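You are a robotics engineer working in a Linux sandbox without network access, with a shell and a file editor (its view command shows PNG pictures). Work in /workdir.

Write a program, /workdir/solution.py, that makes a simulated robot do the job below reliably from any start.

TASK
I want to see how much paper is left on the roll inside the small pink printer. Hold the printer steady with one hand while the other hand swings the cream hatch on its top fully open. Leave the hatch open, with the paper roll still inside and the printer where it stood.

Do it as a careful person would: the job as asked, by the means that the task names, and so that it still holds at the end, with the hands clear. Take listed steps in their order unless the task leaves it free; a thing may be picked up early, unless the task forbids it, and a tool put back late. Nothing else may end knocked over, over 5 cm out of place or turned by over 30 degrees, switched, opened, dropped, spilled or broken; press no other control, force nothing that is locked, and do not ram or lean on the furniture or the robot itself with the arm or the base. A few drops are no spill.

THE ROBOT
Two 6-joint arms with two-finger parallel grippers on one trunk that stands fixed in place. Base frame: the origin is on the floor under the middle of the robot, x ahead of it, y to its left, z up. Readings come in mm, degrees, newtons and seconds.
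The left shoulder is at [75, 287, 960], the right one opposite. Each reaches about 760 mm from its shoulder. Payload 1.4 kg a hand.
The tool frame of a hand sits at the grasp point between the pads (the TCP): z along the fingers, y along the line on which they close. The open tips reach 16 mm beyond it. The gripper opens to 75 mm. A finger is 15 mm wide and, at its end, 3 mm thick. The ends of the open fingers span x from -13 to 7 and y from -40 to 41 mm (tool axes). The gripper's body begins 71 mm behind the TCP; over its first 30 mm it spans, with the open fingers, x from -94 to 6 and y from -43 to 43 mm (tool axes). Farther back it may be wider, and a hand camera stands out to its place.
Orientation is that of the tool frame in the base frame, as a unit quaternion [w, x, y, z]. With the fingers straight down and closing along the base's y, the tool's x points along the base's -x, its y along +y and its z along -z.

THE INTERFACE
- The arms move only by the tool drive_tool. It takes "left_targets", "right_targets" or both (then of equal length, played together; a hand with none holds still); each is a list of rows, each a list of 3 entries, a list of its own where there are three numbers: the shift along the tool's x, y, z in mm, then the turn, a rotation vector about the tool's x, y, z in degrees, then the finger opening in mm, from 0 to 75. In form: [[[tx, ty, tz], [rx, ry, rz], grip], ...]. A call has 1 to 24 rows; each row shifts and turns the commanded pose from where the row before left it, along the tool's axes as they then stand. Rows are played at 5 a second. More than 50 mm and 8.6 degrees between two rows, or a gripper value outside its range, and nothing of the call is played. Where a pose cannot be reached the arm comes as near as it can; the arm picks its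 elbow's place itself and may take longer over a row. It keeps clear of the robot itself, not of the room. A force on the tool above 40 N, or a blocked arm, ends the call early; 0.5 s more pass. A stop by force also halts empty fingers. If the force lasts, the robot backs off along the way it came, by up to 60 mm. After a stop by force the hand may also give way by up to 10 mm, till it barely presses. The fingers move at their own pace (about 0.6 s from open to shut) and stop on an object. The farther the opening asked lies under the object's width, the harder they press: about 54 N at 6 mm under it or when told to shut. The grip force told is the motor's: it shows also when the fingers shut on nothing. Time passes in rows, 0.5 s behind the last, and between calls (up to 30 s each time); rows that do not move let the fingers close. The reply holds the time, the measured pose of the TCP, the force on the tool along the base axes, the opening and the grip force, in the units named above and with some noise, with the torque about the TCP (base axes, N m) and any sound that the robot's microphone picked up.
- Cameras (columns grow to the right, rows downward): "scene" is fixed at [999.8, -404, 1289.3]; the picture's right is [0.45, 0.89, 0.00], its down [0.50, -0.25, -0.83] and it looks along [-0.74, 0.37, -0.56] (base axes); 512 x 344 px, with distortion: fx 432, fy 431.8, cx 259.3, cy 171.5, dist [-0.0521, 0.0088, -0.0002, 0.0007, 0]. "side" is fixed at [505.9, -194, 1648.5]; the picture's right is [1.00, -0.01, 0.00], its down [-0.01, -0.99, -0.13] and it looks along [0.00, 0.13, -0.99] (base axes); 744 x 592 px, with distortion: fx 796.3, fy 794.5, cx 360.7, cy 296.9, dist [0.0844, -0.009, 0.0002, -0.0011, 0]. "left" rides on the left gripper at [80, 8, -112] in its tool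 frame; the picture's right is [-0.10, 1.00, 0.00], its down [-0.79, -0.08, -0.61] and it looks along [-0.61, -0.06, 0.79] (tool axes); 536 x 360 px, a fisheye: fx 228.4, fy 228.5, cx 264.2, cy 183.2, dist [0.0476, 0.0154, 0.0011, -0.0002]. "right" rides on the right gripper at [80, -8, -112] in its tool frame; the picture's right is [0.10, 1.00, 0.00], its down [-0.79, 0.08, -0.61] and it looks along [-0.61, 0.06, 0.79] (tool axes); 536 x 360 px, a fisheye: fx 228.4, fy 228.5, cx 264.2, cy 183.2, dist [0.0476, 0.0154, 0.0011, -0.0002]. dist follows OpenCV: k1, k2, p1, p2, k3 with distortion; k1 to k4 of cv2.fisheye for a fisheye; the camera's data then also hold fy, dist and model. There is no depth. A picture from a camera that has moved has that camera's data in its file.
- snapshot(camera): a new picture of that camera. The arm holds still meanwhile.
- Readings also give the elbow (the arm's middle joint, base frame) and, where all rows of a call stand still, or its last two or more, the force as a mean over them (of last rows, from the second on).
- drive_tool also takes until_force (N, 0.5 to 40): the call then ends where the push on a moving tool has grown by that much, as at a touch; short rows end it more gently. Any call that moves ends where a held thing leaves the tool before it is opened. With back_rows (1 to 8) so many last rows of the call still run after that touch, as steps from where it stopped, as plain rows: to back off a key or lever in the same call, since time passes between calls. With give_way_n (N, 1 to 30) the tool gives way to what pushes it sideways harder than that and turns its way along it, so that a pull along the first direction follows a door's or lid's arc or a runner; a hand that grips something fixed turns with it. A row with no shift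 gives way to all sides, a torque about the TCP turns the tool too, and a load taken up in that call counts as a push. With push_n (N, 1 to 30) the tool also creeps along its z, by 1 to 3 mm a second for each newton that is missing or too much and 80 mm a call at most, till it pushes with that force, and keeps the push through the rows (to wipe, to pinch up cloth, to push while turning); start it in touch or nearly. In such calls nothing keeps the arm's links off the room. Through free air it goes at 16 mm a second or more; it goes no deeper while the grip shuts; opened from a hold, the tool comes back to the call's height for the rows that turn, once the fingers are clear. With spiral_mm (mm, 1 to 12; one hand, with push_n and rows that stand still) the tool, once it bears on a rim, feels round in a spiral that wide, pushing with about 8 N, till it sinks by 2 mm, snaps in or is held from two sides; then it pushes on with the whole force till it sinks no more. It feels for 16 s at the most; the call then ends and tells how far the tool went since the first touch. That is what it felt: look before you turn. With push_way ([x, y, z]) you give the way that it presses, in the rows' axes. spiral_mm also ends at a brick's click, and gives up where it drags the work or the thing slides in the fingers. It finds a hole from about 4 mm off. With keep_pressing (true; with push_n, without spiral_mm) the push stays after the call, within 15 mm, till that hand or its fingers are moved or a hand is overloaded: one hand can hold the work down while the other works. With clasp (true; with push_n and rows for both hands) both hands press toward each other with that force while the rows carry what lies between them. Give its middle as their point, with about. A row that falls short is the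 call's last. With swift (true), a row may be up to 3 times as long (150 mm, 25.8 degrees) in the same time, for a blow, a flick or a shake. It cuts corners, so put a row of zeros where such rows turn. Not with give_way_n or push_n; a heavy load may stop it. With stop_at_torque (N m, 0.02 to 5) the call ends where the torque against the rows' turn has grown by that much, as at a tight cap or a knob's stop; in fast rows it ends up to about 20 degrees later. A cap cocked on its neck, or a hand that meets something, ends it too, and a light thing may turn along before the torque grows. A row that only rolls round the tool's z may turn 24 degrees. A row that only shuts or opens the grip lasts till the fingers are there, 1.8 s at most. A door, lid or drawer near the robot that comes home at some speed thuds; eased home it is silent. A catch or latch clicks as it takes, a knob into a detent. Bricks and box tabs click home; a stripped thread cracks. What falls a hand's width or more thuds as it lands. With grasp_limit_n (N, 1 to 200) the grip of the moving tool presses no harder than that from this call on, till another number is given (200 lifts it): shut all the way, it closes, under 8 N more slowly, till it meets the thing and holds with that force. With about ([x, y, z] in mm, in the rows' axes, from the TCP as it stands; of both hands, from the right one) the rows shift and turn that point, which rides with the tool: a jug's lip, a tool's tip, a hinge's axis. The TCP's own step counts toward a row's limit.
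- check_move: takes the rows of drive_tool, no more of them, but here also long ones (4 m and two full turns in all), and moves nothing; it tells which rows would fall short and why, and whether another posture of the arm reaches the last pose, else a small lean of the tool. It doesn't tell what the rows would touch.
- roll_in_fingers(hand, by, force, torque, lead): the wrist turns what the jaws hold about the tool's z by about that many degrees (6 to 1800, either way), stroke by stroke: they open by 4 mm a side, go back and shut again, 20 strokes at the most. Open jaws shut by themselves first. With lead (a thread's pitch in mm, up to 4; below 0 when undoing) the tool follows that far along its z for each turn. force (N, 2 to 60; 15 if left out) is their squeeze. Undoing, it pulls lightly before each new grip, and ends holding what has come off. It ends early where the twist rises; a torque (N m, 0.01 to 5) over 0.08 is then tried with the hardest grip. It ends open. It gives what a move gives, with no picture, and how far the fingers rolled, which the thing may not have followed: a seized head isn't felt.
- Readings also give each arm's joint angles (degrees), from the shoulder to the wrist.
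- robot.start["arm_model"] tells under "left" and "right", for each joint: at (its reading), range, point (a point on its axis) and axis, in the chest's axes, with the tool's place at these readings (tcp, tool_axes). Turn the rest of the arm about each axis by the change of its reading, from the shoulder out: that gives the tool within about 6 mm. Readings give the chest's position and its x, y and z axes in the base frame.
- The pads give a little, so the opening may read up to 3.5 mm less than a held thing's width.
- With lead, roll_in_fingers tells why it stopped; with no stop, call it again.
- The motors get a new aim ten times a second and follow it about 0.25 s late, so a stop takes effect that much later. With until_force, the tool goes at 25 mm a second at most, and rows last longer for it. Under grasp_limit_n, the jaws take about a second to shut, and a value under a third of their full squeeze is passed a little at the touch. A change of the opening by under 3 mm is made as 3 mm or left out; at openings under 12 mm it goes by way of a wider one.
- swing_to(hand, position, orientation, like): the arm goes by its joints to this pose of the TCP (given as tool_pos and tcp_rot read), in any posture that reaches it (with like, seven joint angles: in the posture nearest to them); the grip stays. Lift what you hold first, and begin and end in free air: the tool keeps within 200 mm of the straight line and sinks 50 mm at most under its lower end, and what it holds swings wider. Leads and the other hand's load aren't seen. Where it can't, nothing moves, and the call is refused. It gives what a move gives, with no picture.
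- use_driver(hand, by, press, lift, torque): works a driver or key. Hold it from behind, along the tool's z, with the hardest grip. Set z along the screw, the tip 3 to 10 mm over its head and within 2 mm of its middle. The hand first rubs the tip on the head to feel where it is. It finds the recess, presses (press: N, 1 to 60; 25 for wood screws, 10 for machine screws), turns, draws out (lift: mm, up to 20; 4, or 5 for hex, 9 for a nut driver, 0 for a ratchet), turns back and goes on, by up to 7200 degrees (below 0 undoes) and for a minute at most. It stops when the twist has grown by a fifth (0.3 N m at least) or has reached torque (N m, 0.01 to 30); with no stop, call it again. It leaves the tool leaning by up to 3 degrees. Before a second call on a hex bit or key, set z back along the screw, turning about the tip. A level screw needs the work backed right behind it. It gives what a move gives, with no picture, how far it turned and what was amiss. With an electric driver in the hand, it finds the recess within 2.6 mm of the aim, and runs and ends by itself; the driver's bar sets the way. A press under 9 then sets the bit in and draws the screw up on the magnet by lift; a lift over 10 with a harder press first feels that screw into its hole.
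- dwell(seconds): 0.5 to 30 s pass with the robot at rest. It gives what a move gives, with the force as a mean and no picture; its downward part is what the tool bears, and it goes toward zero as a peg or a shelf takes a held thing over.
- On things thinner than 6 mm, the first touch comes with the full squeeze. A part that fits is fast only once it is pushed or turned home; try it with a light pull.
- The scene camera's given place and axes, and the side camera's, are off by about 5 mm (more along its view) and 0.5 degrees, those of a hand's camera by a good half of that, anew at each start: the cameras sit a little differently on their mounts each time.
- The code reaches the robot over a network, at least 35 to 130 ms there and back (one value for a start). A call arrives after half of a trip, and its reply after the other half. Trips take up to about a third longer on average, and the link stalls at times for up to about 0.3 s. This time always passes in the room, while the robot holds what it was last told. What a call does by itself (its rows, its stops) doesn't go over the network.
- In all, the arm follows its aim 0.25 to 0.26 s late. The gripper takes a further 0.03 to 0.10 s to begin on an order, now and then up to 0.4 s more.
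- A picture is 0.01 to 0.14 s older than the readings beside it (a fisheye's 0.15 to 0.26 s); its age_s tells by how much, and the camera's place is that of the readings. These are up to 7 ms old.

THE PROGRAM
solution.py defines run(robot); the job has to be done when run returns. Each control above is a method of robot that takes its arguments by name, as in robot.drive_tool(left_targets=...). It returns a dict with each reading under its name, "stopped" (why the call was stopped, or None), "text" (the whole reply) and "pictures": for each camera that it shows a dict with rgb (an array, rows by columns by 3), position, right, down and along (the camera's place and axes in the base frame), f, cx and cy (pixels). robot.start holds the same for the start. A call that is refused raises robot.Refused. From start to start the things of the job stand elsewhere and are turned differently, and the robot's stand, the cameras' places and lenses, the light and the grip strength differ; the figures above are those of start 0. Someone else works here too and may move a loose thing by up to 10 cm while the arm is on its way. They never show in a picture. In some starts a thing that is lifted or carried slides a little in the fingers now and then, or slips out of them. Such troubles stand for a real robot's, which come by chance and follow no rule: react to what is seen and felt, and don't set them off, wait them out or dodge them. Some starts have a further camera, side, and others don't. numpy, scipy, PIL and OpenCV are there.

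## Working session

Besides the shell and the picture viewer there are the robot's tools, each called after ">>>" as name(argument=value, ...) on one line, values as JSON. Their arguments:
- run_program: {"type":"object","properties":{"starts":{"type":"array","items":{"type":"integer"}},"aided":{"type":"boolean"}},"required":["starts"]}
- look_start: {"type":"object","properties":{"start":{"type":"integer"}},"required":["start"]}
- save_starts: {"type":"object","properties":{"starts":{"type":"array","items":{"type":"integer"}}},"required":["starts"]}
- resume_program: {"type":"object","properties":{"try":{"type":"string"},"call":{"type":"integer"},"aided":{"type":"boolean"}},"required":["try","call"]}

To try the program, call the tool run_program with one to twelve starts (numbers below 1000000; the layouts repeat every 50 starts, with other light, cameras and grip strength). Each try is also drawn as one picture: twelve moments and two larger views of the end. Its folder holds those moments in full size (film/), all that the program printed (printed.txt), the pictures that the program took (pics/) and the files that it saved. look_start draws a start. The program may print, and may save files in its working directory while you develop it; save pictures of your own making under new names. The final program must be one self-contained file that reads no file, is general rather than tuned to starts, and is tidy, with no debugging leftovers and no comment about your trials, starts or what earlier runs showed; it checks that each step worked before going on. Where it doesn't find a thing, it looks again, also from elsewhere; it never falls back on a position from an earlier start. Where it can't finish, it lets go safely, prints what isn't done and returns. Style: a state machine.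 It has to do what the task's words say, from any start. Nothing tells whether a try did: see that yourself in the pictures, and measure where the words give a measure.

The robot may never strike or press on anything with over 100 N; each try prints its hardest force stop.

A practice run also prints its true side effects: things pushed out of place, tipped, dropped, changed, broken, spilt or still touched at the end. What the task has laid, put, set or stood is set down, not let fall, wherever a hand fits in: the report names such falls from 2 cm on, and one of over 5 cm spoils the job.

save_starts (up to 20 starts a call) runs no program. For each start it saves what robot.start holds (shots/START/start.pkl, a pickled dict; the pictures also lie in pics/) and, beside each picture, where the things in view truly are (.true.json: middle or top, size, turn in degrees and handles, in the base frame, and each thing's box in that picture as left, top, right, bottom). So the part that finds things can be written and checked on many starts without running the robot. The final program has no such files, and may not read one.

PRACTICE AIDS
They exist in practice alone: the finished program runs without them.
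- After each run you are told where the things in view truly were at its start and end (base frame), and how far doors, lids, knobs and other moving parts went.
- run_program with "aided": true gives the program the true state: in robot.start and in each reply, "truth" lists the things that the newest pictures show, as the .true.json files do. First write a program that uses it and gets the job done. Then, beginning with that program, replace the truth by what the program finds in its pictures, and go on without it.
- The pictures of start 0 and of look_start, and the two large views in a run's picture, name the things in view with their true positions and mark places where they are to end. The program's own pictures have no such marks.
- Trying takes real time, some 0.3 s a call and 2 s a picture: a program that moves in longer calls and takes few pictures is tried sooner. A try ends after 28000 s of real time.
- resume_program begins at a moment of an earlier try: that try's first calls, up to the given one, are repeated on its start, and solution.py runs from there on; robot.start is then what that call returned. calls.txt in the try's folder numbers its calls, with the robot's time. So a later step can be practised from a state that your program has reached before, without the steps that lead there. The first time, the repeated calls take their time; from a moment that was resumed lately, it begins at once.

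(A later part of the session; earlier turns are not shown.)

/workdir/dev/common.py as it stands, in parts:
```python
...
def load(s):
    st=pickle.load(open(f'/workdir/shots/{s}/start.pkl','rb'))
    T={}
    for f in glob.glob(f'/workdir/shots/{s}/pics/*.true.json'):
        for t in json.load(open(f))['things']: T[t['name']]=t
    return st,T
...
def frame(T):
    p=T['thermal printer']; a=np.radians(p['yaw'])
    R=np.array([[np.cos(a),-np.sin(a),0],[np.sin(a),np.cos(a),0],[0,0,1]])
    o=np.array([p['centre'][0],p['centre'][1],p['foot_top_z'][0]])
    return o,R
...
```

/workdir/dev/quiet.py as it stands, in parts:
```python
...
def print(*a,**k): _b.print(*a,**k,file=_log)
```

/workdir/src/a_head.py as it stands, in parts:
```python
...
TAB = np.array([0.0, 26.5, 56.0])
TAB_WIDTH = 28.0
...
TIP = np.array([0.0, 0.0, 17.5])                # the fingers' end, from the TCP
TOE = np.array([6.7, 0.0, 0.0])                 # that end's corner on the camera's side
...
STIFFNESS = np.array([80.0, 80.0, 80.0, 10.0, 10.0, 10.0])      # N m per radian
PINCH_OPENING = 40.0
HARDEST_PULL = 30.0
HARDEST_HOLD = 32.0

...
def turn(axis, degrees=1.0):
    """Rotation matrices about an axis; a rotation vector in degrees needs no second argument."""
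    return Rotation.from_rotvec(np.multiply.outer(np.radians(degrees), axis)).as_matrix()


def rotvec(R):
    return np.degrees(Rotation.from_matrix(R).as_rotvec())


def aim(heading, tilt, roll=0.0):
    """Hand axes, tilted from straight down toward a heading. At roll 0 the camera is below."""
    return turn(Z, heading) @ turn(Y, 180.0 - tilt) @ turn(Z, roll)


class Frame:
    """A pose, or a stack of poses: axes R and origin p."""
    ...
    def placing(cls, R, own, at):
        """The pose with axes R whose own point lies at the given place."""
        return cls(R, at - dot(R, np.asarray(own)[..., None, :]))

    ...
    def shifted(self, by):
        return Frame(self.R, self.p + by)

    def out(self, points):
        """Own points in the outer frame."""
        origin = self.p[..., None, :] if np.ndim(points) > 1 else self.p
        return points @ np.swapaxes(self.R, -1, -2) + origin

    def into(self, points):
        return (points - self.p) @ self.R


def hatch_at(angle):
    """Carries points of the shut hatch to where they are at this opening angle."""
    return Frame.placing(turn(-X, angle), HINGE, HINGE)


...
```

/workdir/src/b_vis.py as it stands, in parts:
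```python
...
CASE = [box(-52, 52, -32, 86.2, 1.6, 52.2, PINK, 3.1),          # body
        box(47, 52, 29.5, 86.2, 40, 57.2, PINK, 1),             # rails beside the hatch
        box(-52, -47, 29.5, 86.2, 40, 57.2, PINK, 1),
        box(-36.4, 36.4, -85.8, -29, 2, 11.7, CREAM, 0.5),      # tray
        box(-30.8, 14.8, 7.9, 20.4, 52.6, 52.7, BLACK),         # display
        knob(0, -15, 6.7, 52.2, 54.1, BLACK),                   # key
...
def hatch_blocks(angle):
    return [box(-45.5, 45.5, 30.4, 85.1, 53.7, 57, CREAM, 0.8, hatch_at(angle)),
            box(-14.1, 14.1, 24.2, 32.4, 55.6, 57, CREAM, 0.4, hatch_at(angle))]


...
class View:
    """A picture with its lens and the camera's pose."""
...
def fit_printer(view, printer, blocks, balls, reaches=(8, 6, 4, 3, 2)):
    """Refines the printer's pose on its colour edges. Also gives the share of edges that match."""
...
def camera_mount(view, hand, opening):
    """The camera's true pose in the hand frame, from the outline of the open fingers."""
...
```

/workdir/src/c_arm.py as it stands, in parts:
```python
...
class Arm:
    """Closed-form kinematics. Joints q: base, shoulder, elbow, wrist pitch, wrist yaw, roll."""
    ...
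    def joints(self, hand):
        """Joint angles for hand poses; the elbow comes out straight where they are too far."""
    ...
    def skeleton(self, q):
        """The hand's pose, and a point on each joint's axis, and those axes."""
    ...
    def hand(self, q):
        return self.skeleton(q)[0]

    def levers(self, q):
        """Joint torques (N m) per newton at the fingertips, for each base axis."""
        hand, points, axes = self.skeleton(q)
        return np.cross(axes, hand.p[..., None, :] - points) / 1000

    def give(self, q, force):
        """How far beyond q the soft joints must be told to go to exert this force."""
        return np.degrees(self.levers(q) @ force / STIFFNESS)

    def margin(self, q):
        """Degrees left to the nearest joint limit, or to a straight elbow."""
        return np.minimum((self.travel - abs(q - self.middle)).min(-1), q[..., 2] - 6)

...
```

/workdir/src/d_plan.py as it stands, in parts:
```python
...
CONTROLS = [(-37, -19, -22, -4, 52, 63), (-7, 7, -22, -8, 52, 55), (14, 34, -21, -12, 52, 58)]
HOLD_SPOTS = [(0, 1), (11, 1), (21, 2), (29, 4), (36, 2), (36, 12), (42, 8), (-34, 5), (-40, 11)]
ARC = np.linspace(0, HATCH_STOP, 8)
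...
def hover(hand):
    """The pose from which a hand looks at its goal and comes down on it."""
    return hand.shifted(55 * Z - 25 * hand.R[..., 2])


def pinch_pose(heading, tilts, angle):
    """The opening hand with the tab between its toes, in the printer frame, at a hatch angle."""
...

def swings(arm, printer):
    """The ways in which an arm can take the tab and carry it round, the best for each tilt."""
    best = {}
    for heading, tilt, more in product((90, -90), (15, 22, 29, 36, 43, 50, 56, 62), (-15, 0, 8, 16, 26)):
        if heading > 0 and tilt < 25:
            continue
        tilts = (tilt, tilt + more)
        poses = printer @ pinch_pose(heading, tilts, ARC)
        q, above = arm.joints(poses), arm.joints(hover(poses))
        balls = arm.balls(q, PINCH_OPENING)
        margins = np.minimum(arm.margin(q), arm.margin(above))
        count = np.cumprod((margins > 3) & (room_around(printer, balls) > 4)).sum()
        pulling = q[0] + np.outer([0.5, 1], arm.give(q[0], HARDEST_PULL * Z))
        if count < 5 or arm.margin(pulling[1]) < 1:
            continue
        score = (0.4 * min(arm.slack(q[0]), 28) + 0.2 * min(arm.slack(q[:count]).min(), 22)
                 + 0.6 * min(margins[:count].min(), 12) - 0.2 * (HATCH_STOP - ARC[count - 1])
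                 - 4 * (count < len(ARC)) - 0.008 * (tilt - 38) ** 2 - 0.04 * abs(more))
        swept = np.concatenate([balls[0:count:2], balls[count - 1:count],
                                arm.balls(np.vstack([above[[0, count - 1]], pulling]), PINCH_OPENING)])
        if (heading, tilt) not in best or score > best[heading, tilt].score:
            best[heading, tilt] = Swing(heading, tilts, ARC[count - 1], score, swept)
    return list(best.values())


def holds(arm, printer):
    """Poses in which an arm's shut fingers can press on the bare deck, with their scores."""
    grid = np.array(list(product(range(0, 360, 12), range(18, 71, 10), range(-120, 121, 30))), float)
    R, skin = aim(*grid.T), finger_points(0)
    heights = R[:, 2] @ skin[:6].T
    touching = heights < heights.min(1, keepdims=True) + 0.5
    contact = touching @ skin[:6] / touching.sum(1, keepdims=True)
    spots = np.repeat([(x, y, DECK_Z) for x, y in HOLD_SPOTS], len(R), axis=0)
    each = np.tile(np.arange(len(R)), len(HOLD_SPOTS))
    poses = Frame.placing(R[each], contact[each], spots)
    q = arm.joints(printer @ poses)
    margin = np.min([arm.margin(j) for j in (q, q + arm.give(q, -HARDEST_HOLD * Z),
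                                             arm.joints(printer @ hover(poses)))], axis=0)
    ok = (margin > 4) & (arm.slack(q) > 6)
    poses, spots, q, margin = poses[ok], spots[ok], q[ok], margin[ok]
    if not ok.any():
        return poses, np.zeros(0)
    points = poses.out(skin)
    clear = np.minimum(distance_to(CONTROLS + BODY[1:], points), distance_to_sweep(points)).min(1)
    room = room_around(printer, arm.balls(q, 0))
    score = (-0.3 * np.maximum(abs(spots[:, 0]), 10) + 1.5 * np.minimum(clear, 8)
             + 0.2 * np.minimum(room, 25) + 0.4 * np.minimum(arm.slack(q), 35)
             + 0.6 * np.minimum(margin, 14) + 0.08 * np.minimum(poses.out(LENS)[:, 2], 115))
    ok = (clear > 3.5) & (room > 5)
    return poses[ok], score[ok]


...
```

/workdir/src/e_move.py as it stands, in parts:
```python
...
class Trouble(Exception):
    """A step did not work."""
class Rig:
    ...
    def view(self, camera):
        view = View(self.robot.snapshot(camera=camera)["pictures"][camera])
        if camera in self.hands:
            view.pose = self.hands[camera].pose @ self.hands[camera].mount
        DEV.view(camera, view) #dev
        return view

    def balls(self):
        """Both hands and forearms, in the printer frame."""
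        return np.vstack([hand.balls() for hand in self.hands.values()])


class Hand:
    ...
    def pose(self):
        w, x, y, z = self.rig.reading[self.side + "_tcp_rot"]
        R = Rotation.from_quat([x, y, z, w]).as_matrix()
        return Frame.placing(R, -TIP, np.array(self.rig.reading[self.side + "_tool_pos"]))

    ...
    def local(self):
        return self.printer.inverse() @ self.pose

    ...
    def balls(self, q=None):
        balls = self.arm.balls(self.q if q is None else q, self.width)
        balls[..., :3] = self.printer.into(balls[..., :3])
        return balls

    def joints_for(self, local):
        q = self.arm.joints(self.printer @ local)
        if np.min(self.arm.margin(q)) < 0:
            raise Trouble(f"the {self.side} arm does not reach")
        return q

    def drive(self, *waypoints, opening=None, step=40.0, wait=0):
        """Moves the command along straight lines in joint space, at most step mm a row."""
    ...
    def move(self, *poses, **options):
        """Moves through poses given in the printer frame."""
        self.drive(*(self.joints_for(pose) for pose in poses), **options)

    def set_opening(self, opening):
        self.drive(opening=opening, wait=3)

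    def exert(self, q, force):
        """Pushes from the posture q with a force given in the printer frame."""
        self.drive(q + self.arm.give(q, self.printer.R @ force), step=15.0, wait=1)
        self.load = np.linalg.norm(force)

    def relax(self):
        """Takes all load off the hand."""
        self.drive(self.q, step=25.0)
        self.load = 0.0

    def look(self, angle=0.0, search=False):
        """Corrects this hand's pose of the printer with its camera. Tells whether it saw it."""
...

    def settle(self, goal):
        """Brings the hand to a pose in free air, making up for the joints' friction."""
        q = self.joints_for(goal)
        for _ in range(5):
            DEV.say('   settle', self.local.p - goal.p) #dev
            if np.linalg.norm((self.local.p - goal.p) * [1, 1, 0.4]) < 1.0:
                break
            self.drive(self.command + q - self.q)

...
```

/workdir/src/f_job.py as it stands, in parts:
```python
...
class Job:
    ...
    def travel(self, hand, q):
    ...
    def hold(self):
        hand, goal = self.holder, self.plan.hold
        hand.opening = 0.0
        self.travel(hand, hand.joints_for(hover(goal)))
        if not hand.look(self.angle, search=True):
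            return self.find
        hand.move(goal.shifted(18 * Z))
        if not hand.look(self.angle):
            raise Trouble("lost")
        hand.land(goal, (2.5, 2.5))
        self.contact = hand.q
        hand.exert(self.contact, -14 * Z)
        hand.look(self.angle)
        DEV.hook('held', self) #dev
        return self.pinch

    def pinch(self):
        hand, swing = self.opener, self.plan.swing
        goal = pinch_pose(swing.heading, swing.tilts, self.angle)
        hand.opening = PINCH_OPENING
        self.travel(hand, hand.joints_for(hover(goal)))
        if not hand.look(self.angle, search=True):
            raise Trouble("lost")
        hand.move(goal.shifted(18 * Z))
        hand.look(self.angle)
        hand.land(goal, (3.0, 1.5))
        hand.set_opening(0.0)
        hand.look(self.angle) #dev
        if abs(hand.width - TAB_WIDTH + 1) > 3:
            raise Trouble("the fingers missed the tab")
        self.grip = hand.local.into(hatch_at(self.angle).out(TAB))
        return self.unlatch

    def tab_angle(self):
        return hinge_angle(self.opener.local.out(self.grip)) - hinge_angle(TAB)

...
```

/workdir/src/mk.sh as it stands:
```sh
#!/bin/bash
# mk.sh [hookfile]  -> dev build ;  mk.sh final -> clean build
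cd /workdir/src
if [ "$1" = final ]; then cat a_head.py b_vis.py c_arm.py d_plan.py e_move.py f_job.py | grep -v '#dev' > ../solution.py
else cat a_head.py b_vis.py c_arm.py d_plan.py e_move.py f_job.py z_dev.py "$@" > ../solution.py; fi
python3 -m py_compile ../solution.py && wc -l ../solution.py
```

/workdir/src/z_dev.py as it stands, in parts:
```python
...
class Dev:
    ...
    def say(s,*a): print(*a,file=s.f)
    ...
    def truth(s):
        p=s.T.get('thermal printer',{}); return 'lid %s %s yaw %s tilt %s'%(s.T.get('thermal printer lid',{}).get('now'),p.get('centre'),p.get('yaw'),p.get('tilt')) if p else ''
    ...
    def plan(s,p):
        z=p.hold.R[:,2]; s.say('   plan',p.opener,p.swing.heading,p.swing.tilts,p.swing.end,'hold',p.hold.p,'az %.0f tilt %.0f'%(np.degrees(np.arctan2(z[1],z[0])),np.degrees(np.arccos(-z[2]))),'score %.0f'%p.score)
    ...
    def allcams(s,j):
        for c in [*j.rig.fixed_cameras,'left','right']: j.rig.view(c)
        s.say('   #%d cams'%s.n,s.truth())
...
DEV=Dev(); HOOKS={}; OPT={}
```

>>> run_program(starts=[3,11], aided=true)

```text
start 3: the program ran to its end; ended at 54 s after 51 calls; force stops 0; side effects: printer is still touched; picture: runs/008_start3/film.png
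truly, at the start (base frame, mm): thermal printer middle [609.0, 58.0, 778.0], turned 105.0 degrees; thermal printer lid middle [554.0, 43.0, 805.0], turned to -0.0 degrees (shut 0.0, open 105.0); thermal printer power switch middle [621.0, 81.0, 805.0], slid to 0.0 (shut 0.0, open 10.0); print key middle [624.0, 62.0, 802.0], slid to -0.0 (shut 0.0, open 2.0); thermal printer design dial middle [629.0, 34.0, 807.0], turned to -0.0 degrees (shut -45.0, open 45.0)
truly, at the end (base frame, mm): thermal printer middle [617.0, 58.0, 778.0], turned 109.0 degrees; thermal printer lid middle [560.0, 38.0, 817.0], turned to 26.5 degrees (shut 0.0, open 105.0); thermal printer power switch middle [627.0, 82.0, 805.0], slid to 0.0 (shut 0.0, open 10.0); print key middle [631.0, 63.0, 802.0], slid to -0.0 (shut 0.0, open 2.0); paper roll middle [565.0, 42.0, 779.0], turned 110.0 degrees; thermal printer design dial middle [639.0, 36.0, 807.0], turned to 0.0 degrees (shut -45.0, open 45.0); purple-ink brush pen middle [778.0, 142.0, 761.0], turned -1.0 degrees; purple pen cap middle [751.0, -12.0, 755.0], turned 32.0 degrees; magenta gel pen cap middle [858.0, 103.0, 885.0], turned 67.0 degrees; black fineliner cap middle [869.0, 79.0, 879.0], turned 64.0 degrees; october page middle [805.0, 229.0, 757.0], turned to -0.0 degrees (shut 0.0, open 178.0); blank page middle [805.0, 229.0, 756.0], turned to -0.0 degrees (shut 0.0, open 178.0); bullet journal middle [805.0, 230.0, 753.0], turned -90.0 degrees; striped planet sticker middle [721.0, 329.0, 766.0], turned -90.0 degrees; pencil middle [760.0, -100.0, 754.0], turned -12.0 degrees; pink highlighter cap middle [875.0, 135.0, 866.0], turned 77.0 degrees
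truly, parts that move: thermal printer lid turns from 0 (shut) to 105 (open) degrees: -0 at the start, -0 to 26.5 on the way, 26.5 at the end; thermal printer power switch slides from 0 (shut) to 10 (open) mm: 0 at the start, 0 to 0 on the way, 0 at the end; print key slides from 0 (shut) to 2 (open) mm: -0 at the start, -0 to -0 on the way, -0 at the end; thermal printer design dial turns from -45 (shut) to 45 (open) degrees: -0 at the start, -0 to -0 on the way, 0 at the end; october page turns from 0 (shut) to 178 (open) degrees: -0 at the start, -0 to -0 on the way, -0 at the end; blank page turns from 0 (shut) to 178 (open) degrees: -0 at the start, -0 to -0 on the way, -0 at the end

start 11: the program ran to its end; ended at 59 s after 54 calls; force stops 0; side effects: printer is still touched; printer lid is still touched; picture: runs/008_start11/film.png
truly, at the start (base frame, mm): thermal printer middle [500.0, -41.0, 778.0], turned -32.0 degrees; thermal printer lid middle [530.0, 7.0, 805.0], turned to -0.0 degrees (shut 0.0, open 105.0); thermal printer design dial middle [470.0, -37.0, 807.0], turned to -0.0 degrees (shut -45.0, open 45.0); print key middle [492.0, -54.0, 802.0], slid to -0.0 (shut 0.0, open 2.0); thermal printer power switch middle [507.0, -65.0, 805.0], slid to 0.0 (shut 0.0, open 10.0)
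truly, at the end (base frame, mm): thermal printer middle [500.0, -41.0, 779.0], turned -32.0 degrees; thermal printer lid middle [530.0, 7.0, 805.0], turned to 0.0 degrees (shut 0.0, open 105.0); thermal printer design dial middle [469.0, -37.0, 807.0], turned to 0.0 degrees (shut -45.0, open 45.0); print key middle [492.0, -54.0, 802.0], slid to -0.0 (shut 0.0, open 2.0); thermal printer power switch middle [507.0, -66.0, 805.0], slid to 0.0 (shut 0.0, open 10.0); paper roll middle [528.0, 4.0, 779.0], turned -32.0 degrees; purple pen cap middle [751.0, -12.0, 755.0], turned 32.0 degrees; pencil middle [760.0, -100.0, 754.0], turned -12.0 degrees; purple-ink brush pen middle [778.0, 142.0, 761.0], turned -1.0 degrees; magenta gel pen cap middle [858.0, 103.0, 885.0], turned 67.0 degrees; black fineliner cap middle [869.0, 79.0, 879.0], turned 64.0 degrees; magenta gel pen middle [868.0, 104.0, 827.0], turned 67.0 degrees; black fineliner middle [876.0, 86.0, 824.0], turned 64.0 degrees; october page middle [805.0, 229.0, 757.0], turned to -0.0 degrees (shut 0.0, open 178.0); blank page middle [805.0, 229.0, 756.0], turned to -0.0 degrees (shut 0.0, open 178.0); bullet journal middle [805.0, 230.0, 753.0], turned -90.0 degrees
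truly, parts that move: thermal printer lid turns from 0 (shut) to 105 (open) degrees: -0 at the start, -0 to 0.2 on the way, 0 at the end; thermal printer design dial turns from -45 (shut) to 45 (open) degrees: -0 at the start, -0 to -0 on the way, 0 at the end; print key slides from 0 (shut) to 2 (open) mm: -0 at the start, -0 to -0 on the way, -0 at the end; thermal printer power switch slides from 0 (shut) to 10 (open) mm: 0 at the start, 0 to 0 on the way, 0 at the end; october page turns from 0 (shut) to 178 (open) degrees: -0 at the start, -0 to -0 on the way, -0 at the end; blank page turns from 0 (shut) to 178 (open) degrees: -0 at the start, -0 to -0 on the way, -0 at the end
```

```bash
cd /workdir; cat runs/008_start3/log.txt runs/008_start11/log.txt | cut -c1-330
```

```text
STATE find
   routes [25, 24, 24]
   routes [25, 24, 24]
STATE choose
   plan right -90 (43, 43) 105.0 hold [40.6  7.7 54.2] az 180 tilt 58 score 54
STATE hold
   routes [25, 24, 24, 23, 24, 22]
   #6 look left ['0.11', '0.81'] shift [ -9.3 -12.4  -0.7] rot [-8.6  0.7 -5.3] tip [ 72.2  15.1 128.7] toe [ 71.6  21.7 129.6] lid -0.0 [609.0, 58.0, 778.0] yaw 105.0 tilt 0
   #8 look left ['0.88'] shift [ 3.2  2.3 -2.9] rot [-0.3  0.1  0.1] tip [37.5  4.9 82.5] toe [37.4 11.6 82.5] lid -0.0 [609.0, 58.0, 778.0] yaw 105.0 tilt 0
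   settle [-3.2 -2.7 23.3]
   settle [-1.5 -2.7  0.5]
   settle [-0.  -0.7 -1.4]
   land [-0.6  0.3 -0.8] 12.7
   #14 look left ['0.91'] shift [ 4.2  3.1 -5.8] rot [ 0.1 -0.9  0.5] tip [37.5  4.8 53.4] toe [37.5 11.5 53.3] lid -0.0 [609.0, 58.0, 778.0] yaw 105.0 tilt 0
   routes [25, 24, 24, 23, 24, 22]
right hand would fall short: row 13, 14, 15, 16, 17 (row 13: the arm is stretched; short by 5.0 mm and 0.0 degrees; no clear posture reaches the last pose from here; it does with the tool turned by [21.0, -16.0, 14.0] degrees about the base axes)
[25, 21, 18, 15, 12, 9, 6, 3, 0, -2, -5, -6, -5, -4, -5, -5, -5]
STATE pinch
   routes [25, 24, 24, 23, 24, 22]
   #18 look right ['0.92', '0.92'] shift [ -2.5 -15.3   0. ] rot [-0.8 -0.8 -0.6] tip [  3.6  51.  130.6] toe [  3.4  56.  126.1] lid -0.0 [609.0, 58.0, 778.0] yaw 105.0 tilt 0
   #20 look right ['0.83'] shift [-1.8 -1.7  1.4] rot [-0.6 -0.1 -0.1] tip [ 2.3 23.2 75.3] toe [ 2.3 28.2 70.7] lid -0.0 [609.0, 58.0, 778.0] yaw 105.0 tilt 0
   settle [ 2.3  2.9 13.7]
   settle [ 1.4 -4.3  6.8]
   settle [ 0.3  0.4 -2.2]
   settle [-0.5  1.3 -3.6]
   settle [-0.6  1.4 -3.1]
   land [ 0.7 -2.   2.1] 8.7
   land [ 0.4 -1.6 -0.5] 10.1
   land [ 0.8 -3.1 -0.6] 14.1
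   settle [ 1.8 -1.1 -4.9]
   settle [-0.3 -1.8 -3.6]
   settle [-0.6 -0.4 -0.4]
   land [-2.3  1.5  1.4] -0.6
   land [-2.2  1.5  0.8] 2.8
   land [-1.9  1.   0.2] 6.1
   land [-1.5  0.3 -0.1] 9.8
   #39 look right ['0.73'] shift [ 0.9  1.  -0.7] rot [ 0.2 -0.   0.2] tip [-0.2 19.4 57.3] toe [-0.1 24.2 52.6] lid -0.0 [609.0, 58.0, 779.0] yaw 105.0 tilt 0
STATE unlatch
   #40 pull 2.0 ang 1.2 r 60.3 x -0.1 F [0.1 0.  1.8] w 27.0 | H [ -0.    0.3 -13.3] [-3.3 -3.  -0.6] 
   #41 pull 4.0 ang 1.7 r 60.6 x -0.0 F [0.1 0.  3.7] w 27.0 | H [ -0.    0.3 -13.3] [-3.3 -3.  -0.6] 
   #42 pull 6.0 ang 2.2 r 60.6 x 0.7 F [-0.1  0.3  5.7] w 27.0 | H [ -0.1   0.3 -13.3] [-3.2 -3.  -0.6] 
   #44 pull 8.0 ang 3.3 r 62.0 x -0.5 F [-0.   0.5  7.6] w 27.0 | H [  0.1   0.2 -18.6] [-2.6 -2.7 -2.4] 
   #46 pull 10.0 ang 3.6 r 62.3 x -0.2 F [-0.   0.4  9.6] w 27.0 | H [  0.1   0.2 -18.6] [-2.6 -2.7 -2.4] lid 0.1 [609.0, 58.0, 779.0] yaw 105.0 tilt 0
   #47 pull 12.0 ang 4.5 r 62.7 x 0.4 F [ 0.   0.3 11.3] w 27.0 | H [  0.1   0.2 -18.6] [-2.6 -2.7 -2.4] 
   #49 pull 14.0 ang 5.2 r 63.1 x 0.8 F [ 0.1  0.3 13.1] w 27.0 | H [  0.2   0.3 -25.5] [-1.8 -1.7 -5.3] 
   #50 pull 16.0 ang 6.2 r 64.1 x 0.2 F [ 0.2  0.5 14.9] w 27.0 | H [  0.2   0.3 -25.5] [-1.7 -1.8 -5.3] 
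   !! #51 ['stopped in row 3 (right hand): the held thing left the tool; the commanded pose is now the measured one']
Traceback (most recent call last):
  File "solution.py", line 941, in run
    state = state()
  File "solution.py", line 891, in unlatch
    self.opener.exert(q, pull * Z)
    ~~~~~~~~~~~~~~~~~^^^^^^^^^^^^^
  File "solution.py", line 751, in exert
    self.drive(q + self.arm.give(q, self.printer.R @ force), step=15.0, wait=1)
    ~~~~~~~~~~^^^^^^^^^^^^^^^^^^^^^^^^^^^^^^^^^^^^^^^^^^^^^^^^^^^^^^^^^^^^^^^^^
  File "solution.py", line 739, in drive
    self.rig.play(self, rows[first:first + 24])
    ~~~~~~~~~~~~~^^^^^^^^^^^^^^^^^^^^^^^^^^^^^^
  File "solution.py", line 668, in play
    raise Trouble(reason)
<run_path>.Trouble: stopped in row 3 (right hand): the held thing left the tool; the commanded pose is now the measured one

clock 53.7 calls 51
STATE find
   routes [25, 24, 24]
   routes [25, 24, 24]
STATE choose
   plan right 90 (36, 44) 105.0 hold [-39.1  10.5  54.4] az -12 tilt 68 score 51
STATE hold
   routes [25, 24, 24, 23, 24, 22]
   #6 look left ['0.88', '0.88'] shift [ 0.5 -0.5  5.6] rot [-2.1 -0.3  1.2] tip [-60.6  17.7 117.4] toe [-59.1  24.2 117.5] lid -0.0 [500.0, -41.0, 778.0] yaw -32.0 tilt 0
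   #8 look left ['0.92'] shift [-0.6  1.5  0.2] rot [-0.1 -0.1  0.1] tip [-39.6  11.   74.2] toe [-38.2  17.5  74.3] lid -0.0 [500.0, -41.0, 778.0] yaw -32.0 tilt 0
   settle [-0.5  0.5 14.8]
   settle [-1.2  0.5 -1.8]
   settle [ 1.3 -0.8  1.1]
   settle [-0.1 -0.2 -3. ]
   settle [-0.  -0.1 -2.7]
   land [ 0.4 -0.2  0.8] 1.8
   land [ 0.6 -0.1 -0.6] 4.4
   land [ 1.4 -0.5 -0.9] 8.2
   land [ 3.2 -0.6 -0.8] 12.3
   settle [ 3.3 -1.6  5.9]
   settle [2.3 0.5 1.7]
   settle [ 0.7 -0.2  0.3]
   land [-2.8  0.7 -0.8] 9.6
   settle [-6.7  0.8 -0.1]
   settle [ 1.5 -0.5  1.6]
   settle [ 0.7 -0.5 -0.4]
   land [ 3.1 -1.8 -0.8] 10.6
   #30 look left ['0.19', '0.83'] shift [ -4.   -0.2 -10.1] rot [-0.6  1.6 -0.4] tip [-36.1   7.8  53.8] toe [-34.7  14.3  53.9] lid -0.0 [500.0, -41.0, 778.0] yaw -32.0 tilt 0
   routes [25, 24, 24, 23, 24, 22]
every row is in reach
[18, 14, 10, 7, 3, 0, -3, -5, -7, -10, -9, -7, -10, -12, -13, -12, -11]
STATE pinch
   routes [25, 24, 24, 23, 24, 22]
   #34 look right ['0.90', '0.90'] shift [ 3.9  0.6 -5.6] rot [-2.9 -0.9  0.3] tip [ -0.7   6.2 134.7] toe [ -0.9   0.9 130.5] lid -0.0 [500.0, -41.0, 778.0] yaw -32.0 tilt 0
   #36 look right ['0.84'] shift [-0.9  2.9  2.2] rot [ 0.1 -0.2  0.1] tip [-0.7 22.8 74. ] toe [-0.8 17.4 70.1] lid -0.0 [500.0, -41.0, 778.0] yaw -32.0 tilt 0
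   settle [-0.7 -6.6 13.1]
   settle [1.  0.9 2.1]
   settle [1.9 3.3 3.1]
   settle [ 2.   0.1 -0.6]
   settle [-0.3 -1.  -1.6]
   land [-0.   0.3  0.1] 11.0
   #45 look right ['0.84'] shift [ 0.1  0.5 -0. ] rot [-0.   0.  -0.2] tip [-0.1 29.2 56.1] toe [-0.  23.8 52.2] lid -0.0 [500.0, -41.0, 778.0] yaw -32.0 tilt 0
STATE unlatch
   #46 pull 2.0 ang 0.8 r 59.3 x 0.5 F [-0.1 -0.   1.8] w 27.1 | H [  0.3   0.5 -13.3] [ 3.  -2.7 -0.6] 
   #47 pull 4.0 ang 1.3 r 58.9 x 0.0 F [-0.   0.   3.8] w 27.1 | H [  0.3   0.5 -13.3] [ 3.  -2.7 -0.6] 
   #48 pull 6.0 ang 1.8 r 58.7 x 0.5 F [-0.1 -0.3  5.7] w 27.1 | H [  0.3   0.5 -13.3] [ 3.  -2.7 -0.6] 
   #50 pull 8.0 ang 1.9 r 58.0 x 0.7 F [-0.1 -0.3  7.8] w 27.1 | H [  0.4   0.6 -18.9] [ 1.4 -4.2 -3.7] 
   #52 pull 10.0 ang 2.7 r 57.7 x 1.1 F [-0.1 -0.2  9.6] w 27.1 | H [  0.4   0.6 -18.9] [ 1.4 -4.2 -3.7] lid 0.2 [500.0, -41.0, 779.0] yaw -32.0 tilt 0
   #53 pull 12.0 ang 3.1 r 57.3 x 1.0 F [-0.1 -0.3 11.6] w 27.1 | H [  0.4   0.6 -18.9] [ 1.4 -4.2 -3.7] 
   !! #54 ['stops so far: 1', 'stopped in row 5 (left hand): the arm was blocked; the commanded pose is now the measured one']
Traceback (most recent call last):
  File "solution.py", line 941, in run
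    state = state()
  File "solution.py", line 890, in unlatch
    self.holder.exert(self.contact, -min(1.2 * pull + 10, HARDEST_HOLD) * Z)
    ~~~~~~~~~~~~~~~~~^^^^^^^^^^^^^^^^^^^^^^^^^^^^^^^^^^^^^^^^^^^^^^^^^^^^^^^
  File "solution.py", line 751, in exert
    self.drive(q + self.arm.give(q, self.printer.R @ force), step=15.0, wait=1)
    ~~~~~~~~~~^^^^^^^^^^^^^^^^^^^^^^^^^^^^^^^^^^^^^^^^^^^^^^^^^^^^^^^^^^^^^^^^^
  File "solution.py", line 739, in drive
    self.rig.play(self, rows[first:first + 24])
    ~~~~~~~~~~~~~^^^^^^^^^^^^^^^^^^^^^^^^^^^^^^
  File "solution.py", line 668, in play
    raise Trouble(reason)
<run_path>.Trouble: stopped in row 5 (left hand): the arm was blocked; the commanded pose is now the measured one

clock 58.6 calls 54
```

View /workdir/runs/008_start3/film.png

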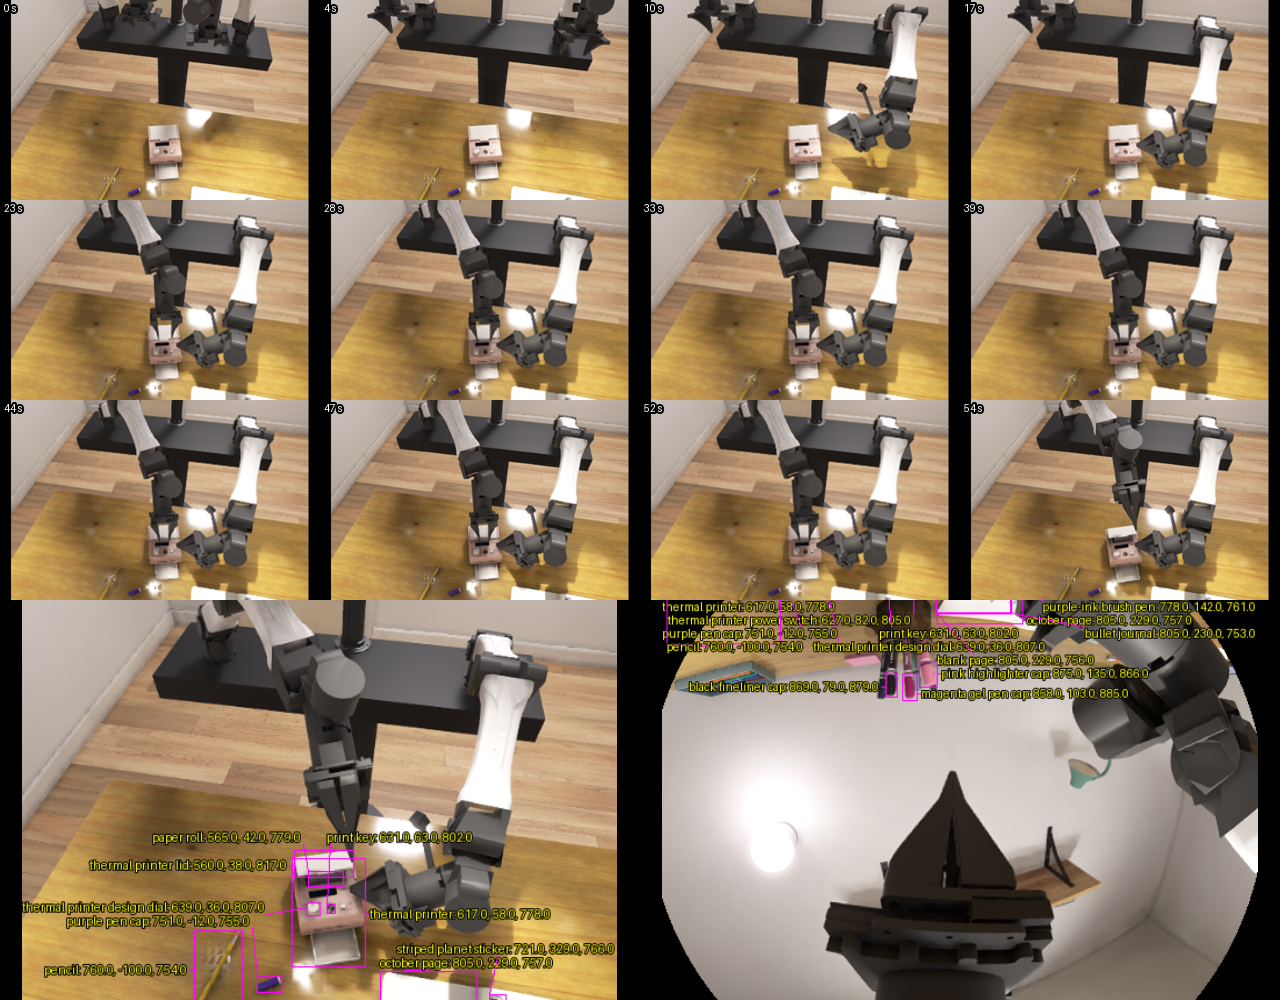

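```bash
cd /workdir/dev; cat > base.py <<'E'
import pickle,sys,time,glob
from common import load,frame,loadpic
for f in ('a_head','b_vis','c_arm','d_plan'): exec(''.join(l for l in open(f'/workdir/src/{f}.py') if '#dev' not in l))
np.set_printoptions(suppress=True,precision=1,linewidth=200)
def hpose(r,h):
    w,x,y,z=r[h+'_tcp_rot']; return Frame.placing(Rotation.from_quat([x,y,z,w]).as_matrix(),-TIP,np.array(r[h+'_tool_pos']))
def mkview(d):
    v=View.__new__(View); v.__dict__.update(d); v.image=v.image.astype(np.float32); v.pose=Frame(*d['pose']); return v
E
cat > t.py <<'E'
from base import *
L=pickle.load(open('../runs/007_start24/log.pkl','rb')); st,T=load(24); o,P=frame(T); pr=Frame(P,o); h='left'
m=camera_mount(View(st['pictures'][h]),hpose(st,h),75); a=Arm(st,h)
for i,(tag,cmd,r) in enumerate(L):
    if 'left_tool_pos' in r: last=r
    elif h in r['pictures'] and i<52:
        v=View(r['pictures'][h]); hp=hpose(last,h); v.pose=hp@m; b=a.balls(a.joints(hp),last['left_opening']); b[:,:3]=pr.into(b[:,:3])
        pr,g=fit_printer(v,pr,CASE+hatch_blocks(0),b); print(i+1,'%.2f'%g,pr.into(hp.out(TOE)),last['left_force'],last['left_opening'])
for run,s,h,n0,F in (('008_start3',3,'left',12,26.8),('008_start11',11,'left',28,26.8),('008_start11',11,'left',28,19.6)):
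    R=dict(pickle.load(open(f'../runs/{run}/log.pkl','rb'))['reads']); a=Arm(load(s)[0],h); q=a.joints(hpose(R[n0],h)); g=a.give(q,-F*Z)
    c=a.hand(q+g); p=a.hand(q); print(run,q,g,np.radians(g)*STIFFNESS,np.linalg.norm(c.out(-TIP)-p.out(-TIP)),np.linalg.norm(rotvec(c.R@p.R.T)))
E
python3 t.py; tail -5 ../runs/008_start11/calls.txt | cut -c1-600; python3 -c "import mujoco"
```

```text
22 0.90 [-2.2 13.4 89.7] [-4.7, 3.9, -0.5] 40.1
24 0.84 [ 1.  18.3 68.7] [-3.7, 2.7, 0.2] 40.1
28 0.83 [ 0.5 22.9 60.5] [-0.6, -1.1, -0.3] 40.1
30 0.82 [ 2.1 24.7 54. ] [-0.9, 0.4, 4.2] 40.1
32 0.81 [ 0.1 24.6 53.8] [-1.3, 0.1, 3.7] 27.1
36 0.81 [ 0.1 24.6 53.9] [-4.9, 4.4, -2.5] 27.1
41 0.82 [ 0.2 24.5 53.9] [-2.5, 1.7, -5.5] 27.1
46 0.81 [ 0.2 24.5 54. ] [-0.4, -0.6, -8.9] 27.1
51 0.82 [ 0.1 24.6 54.1] [-0.3, -2.3, -12.9] 27.1
008_start3 [ -5.1  68.7  42.2  39.5 -54.2 154.3] [ 0.  10.2  5.4  7.3 21.4  5.7] [ 0.  14.2  7.6  1.3  3.7  1. ] 182.77808552259307 28.74126714166401
008_start11 [-41.8  46.5 118.4 -54.3  -2.  268.2] [ 0.   9.6  5.9 37.2 -2.  -6.3] [ 0.  13.4  8.3  6.5 -0.4 -1.1] 278.111259303891 53.40344796335069
008_start11 [-41.8  46.5 118.4 -54.3  -2.  268.2] [ 0.   7.   4.3 27.2 -1.5 -4.6] [ 0.   9.8  6.   4.7 -0.3 -0.8] 206.70987551593416 39.0447598037011
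50 54.4 s drive_tool
51 55.6 s drive_tool
52 55.8 s snapshot
53 57.0 s drive_tool
54 58.6 s drive_tool
```

```bash
cd /workdir/src; python3 - <<'E'
import re
def sub(f,a,b):
    s=open(f).read(); assert s.count(a)==1,(f,a,s.count(a)); open(f,'w').write(s.replace(a,b))
s=open('c_arm.py').read()
i=s.index('    def give('); j=s.index('    def margin(')
s=s[:i]+'''    def give(self, q, force, torque=np.zeros(3)):
        """How far beyond q the soft joints must be told to go to exert a force and a torque (N m)."""
        return np.degrees((self.levers(q) @ force + self.skeleton(q)[2] @ torque) / STIFFNESS)

'''+s[j:]; open('c_arm.py','w').write(s)
s=open('e_move.py').read()
i=s.index('    def settle(')
s=s[:i]+'''    def settle(self, goal, tolerance):
        """Brings the fingertips to a pose in spite of the joints' friction. Tells whether it did."""
        q = self.joints_for(goal)
        for attempt in range(10):
            self.drive(self.command + q - self.q, step=15.0)
            DEV.say('   settle', self.local.p - goal.p, rotvec(self.local.R @ goal.R.T), self.command - self.q) #dev
            if (abs(self.local.p - goal.p) < np.multiply(tolerance, 1 + 0.1 * attempt)).all():
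                return True
        return False

    def land(self, goal, tolerance):
        """Sets the fingertips down lightly at a pose."""
        for _ in range(3):
            self.settle(goal.shifted(6 * Z), (2.0, 2.0, 3.5))
            if self.settle(goal, tolerance):
                return
        raise Trouble(f"the {self.side} fingers did not come down at their place")


'''; open('e_move.py','w').write(s)
sub('e_move.py','def exert(self, q, force):','def exert(self, q, force, torque=np.zeros(3), step=15.0):')
sub('e_move.py','self.printer.R @ force), step=15.0, wait=1)','self.printer.R @ force, self.printer.R @ torque), step=step, wait=1)')
sub('a_head.py','HARDEST_HOLD = 32.0','HARDEST_HOLD = 20.0')
sub('d_plan.py','HOLD_SPOTS = [(0, 1), (11, 1), (21, 2), (29, 4), (36, 2),','HOLD_SPOTS = [(36, 2),')
sub('d_plan.py','def swings(arm','''def pry_pose(heading, tilt, side):
    """The wide-open hand with one toe beside the tab and the other down beside the far flank."""
    R = turn(Y, -4.0 * side) @ aim(heading, tilt)
    near_toe = TOE + 37.5 * side * np.sign(R[0, 1]) * Y
    return Frame.placing(R, near_toe, pinch_pose(heading, (tilt, tilt), 0.0).out(TOE) + 18.5 * side * X)


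def swings(arm''')
sub('f_job.py','hand.land(goal, (2.5, 2.5))','hand.land(goal, (1.5, 1.5, 1.2))')
sub('f_job.py','-14 * Z','-HARDEST_HOLD * Z')
sub('f_job.py','''        return self.pinch

''','''        return self.pry

    def pry(self):
        hand, swing, side = self.opener, self.plan.swing, np.sign(self.plan.hold.p[0])
        goal = pry_pose(swing.heading, swing.tilts[0], side)
        hand.opening = 75.0
        self.travel(hand, hand.joints_for(hover(goal)))
        if not hand.look(self.angle, search=True):
            raise Trouble("lost")
        hand.move(goal.shifted(18 * Z))
        hand.look(self.angle)
        hand.land(goal, (2.0, 1.0, 0.8))
        hand.set_opening(57.0)
        hand.look(self.angle) #dev
        q, start = hand.q, hand.local
        for pull in range(4, 41, 3):
            hand.exert(q, 0 * Z, -side * 0.066 * pull * Y, step=3.0)
            lean = -side * rotvec(hand.local.R @ start.R.T)[1]
            self.rig.view('scene'); DEV.say('   pry', pull, 'lean %.1f' % lean, hand.local.p - start.p, hand.width, self.rig.reading[hand.side + '_grip_force'], DEV.truth()) #dev
            if lean > 11:
                break
        hand.relax()
        hand.set_opening(75.0)
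        DEV.allcams(self)
        self.angle = DEV.T['thermal printer lid']['now']
        hand.move(goal.shifted(28 * Z), step=10.0)
        return self.pinch

''')
s=open('f_job.py').read()
i=s.index('    def pinch('); j=s.index('    def tab_angle')
s=s[:i]+'''    def pinch(self):
        hand, swing = self.opener, self.plan.swing
        goal = pinch_pose(swing.heading, swing.tilts, self.angle)
        hand.move(goal.shifted(18 * Z), opening=PINCH_OPENING, wait=1)
        hand.look(self.angle)
        hand.land(goal.shifted(-1.5 * Z), (2.0, 1.2, 1.2))
        hand.set_opening(18.0)
        hand.look(self.angle) #dev
        if abs(hand.width - TAB_WIDTH + 1) > 3:
            raise Trouble("the fingers missed the tab")
        self.grip = hand.local.into(hatch_at(self.angle).out(TAB))
        return self.swing

'''+s[j:]; open('f_job.py','w').write(s)
E
cat > ../dev/ed.py <<'E'
def sub(f,a,b):
    f='/workdir/src/'+f; s=open(f).read(); assert s.count(a)==1,(f,a,s.count(a)); open(f,'w').write(s.replace(a,b))
def between(f,a,b,new):
    f='/workdir/src/'+f; s=open(f).read(); i=s.index(a); j=s.index(b,i+1) if b else len(s); open(f,'w').write(s[:i]+new+s[j:])
E
echo "HOOKS.update(let_go=DEV.allcams,end=DEV.allcams)" > x2.py; ./mk.sh x2.py
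```

```text
1011 ../solution.py
```

>>> run_program(starts=[3,11], aided=true)

```text
start 3: the program ran to its end; ended at 48 s after 52 calls; force stops 0; side effects: printer is still touched; picture: runs/009_start3/film.png
truly, at the start (base frame, mm): thermal printer middle [609.0, 58.0, 778.0], turned 105.0 degrees; thermal printer lid middle [554.0, 43.0, 805.0], turned to -0.0 degrees (shut 0.0, open 105.0); thermal printer power switch middle [621.0, 81.0, 805.0], slid to 0.0 (shut 0.0, open 10.0); print key middle [624.0, 62.0, 802.0], slid to -0.0 (shut 0.0, open 2.0); thermal printer design dial middle [629.0, 34.0, 807.0], turned to -0.0 degrees (shut -45.0, open 45.0)
truly, at the end (base frame, mm): thermal printer middle [609.0, 58.0, 778.0], turned 105.0 degrees; thermal printer lid middle [554.0, 43.0, 805.0], turned to -0.0 degrees (shut 0.0, open 105.0); thermal printer power switch middle [621.0, 81.0, 805.0], slid to 0.0 (shut 0.0, open 10.0); thermal printer design dial middle [629.0, 34.0, 807.0], turned to 0.0 degrees (shut -45.0, open 45.0); print key middle [624.0, 62.0, 802.0], slid to -0.0 (shut 0.0, open 2.0); purple pen cap middle [751.0, -12.0, 755.0], turned 32.0 degrees; purple-ink brush pen middle [778.0, 142.0, 761.0], turned -1.0 degrees; pencil middle [760.0, -100.0, 754.0], turned -12.0 degrees; october page middle [805.0, 229.0, 757.0], turned to -0.0 degrees (shut 0.0, open 178.0); blank page middle [805.0, 229.0, 756.0], turned to -0.0 degrees (shut 0.0, open 178.0); bullet journal middle [805.0, 230.0, 753.0], turned -90.0 degrees; striped planet sticker middle [721.0, 329.0, 766.0], turned -90.0 degrees; magenta gel pen cap middle [858.0, 103.0, 885.0], turned 67.0 degrees; magenta gel pen middle [868.0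, 104.0, 827.0], turned 67.0 degrees; slim teal star sticker middle [740.0, 342.0, 766.0], turned -90.0 degrees; coral sunburst sticker middle [719.0, 355.0, 766.0], turned -90.0 degrees
truly, parts that move: thermal printer lid turns from 0 (shut) to 105 (open) degrees: -0 at the start, -0 to 0.2 on the way, -0 at the end; thermal printer power switch slides from 0 (shut) to 10 (open) mm: 0 at the start, 0 to 0 on the way, 0 at the end; print key slides from 0 (shut) to 2 (open) mm: -0 at the start, -0 to -0 on the way, -0 at the end; thermal printer design dial turns from -45 (shut) to 45 (open) degrees: -0 at the start, -0 to -0 on the way, 0 at the end; october page turns from 0 (shut) to 178 (open) degrees: -0 at the start, -0 to -0 on the way, -0 at the end; blank page turns from 0 (shut) to 178 (open) degrees: -0 at the start, -0 to -0 on the way, -0 at the end

start 11: the program ran to its end; ended at 47 s after 45 calls; force stops 0; side effects: printer is still touched; picture: runs/009_start11/film.png
truly, at the start (base frame, mm): thermal printer middle [500.0, -41.0, 778.0], turned -32.0 degrees; thermal printer lid middle [530.0, 7.0, 805.0], turned to -0.0 degrees (shut 0.0, open 105.0); thermal printer design dial middle [470.0, -37.0, 807.0], turned to -0.0 degrees (shut -45.0, open 45.0); print key middle [492.0, -54.0, 802.0], slid to -0.0 (shut 0.0, open 2.0); thermal printer power switch middle [507.0, -65.0, 805.0], slid to 0.0 (shut 0.0, open 10.0)
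truly, at the end (base frame, mm): thermal printer middle [500.0, -41.0, 778.0], turned -33.0 degrees; thermal printer lid middle [531.0, 7.0, 805.0], turned to -0.0 degrees (shut 0.0, open 105.0); thermal printer design dial middle [470.0, -37.0, 807.0], turned to 0.0 degrees (shut -45.0, open 45.0); thermal printer power switch middle [507.0, -66.0, 805.0], slid to 0.0 (shut 0.0, open 10.0); print key middle [492.0, -54.0, 802.0], slid to -0.0 (shut 0.0, open 2.0); paper roll middle [529.0, 4.0, 779.0], turned -32.0 degrees; purple pen cap middle [751.0, -12.0, 755.0], turned 32.0 degrees; pencil middle [760.0, -100.0, 754.0], turned -12.0 degrees; purple-ink brush pen middle [778.0, 142.0, 761.0], turned -1.0 degrees; magenta gel pen middle [868.0, 104.0, 827.0], turned 67.0 degrees; blue fineliner middle [894.0, 77.0, 824.0], turned 82.0 degrees; pink highlighter middle [880.0, 127.0, 818.0], turned 77.0 degrees; pink highlighter cap middle [875.0, 135.0, 866.0], turned 77.0 degrees; october page middle [805.0, 229.0, 757.0], turned to -0.0 degrees (shut 0.0, open 178.0); blank page middle [805.0, 229.0, 756.0], turned to -0.0 degrees (shut 0.0, open 178.0); bullet journal middle [805.0, 230.0, 753.0], turned -90.0 degrees
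truly, parts that move: thermal printer lid turns from 0 (shut) to 105 (open) degrees: -0 at the start, -0 to 0.2 on the way, -0 at the end; thermal printer design dial turns from -45 (shut) to 45 (open) degrees: -0 at the start, -0 to -0 on the way, 0 at the end; print key slides from 0 (shut) to 2 (open) mm: -0 at the start, -0 to -0 on the way, -0 at the end; thermal printer power switch slides from 0 (shut) to 10 (open) mm: 0 at the start, 0 to 0 on the way, 0 at the end; october page turns from 0 (shut) to 178 (open) degrees: -0 at the start, -0 to -0 on the way, -0 at the end; blank page turns from 0 (shut) to 178 (open) degrees: -0 at the start, -0 to -0 on the way, -0 at the end
```

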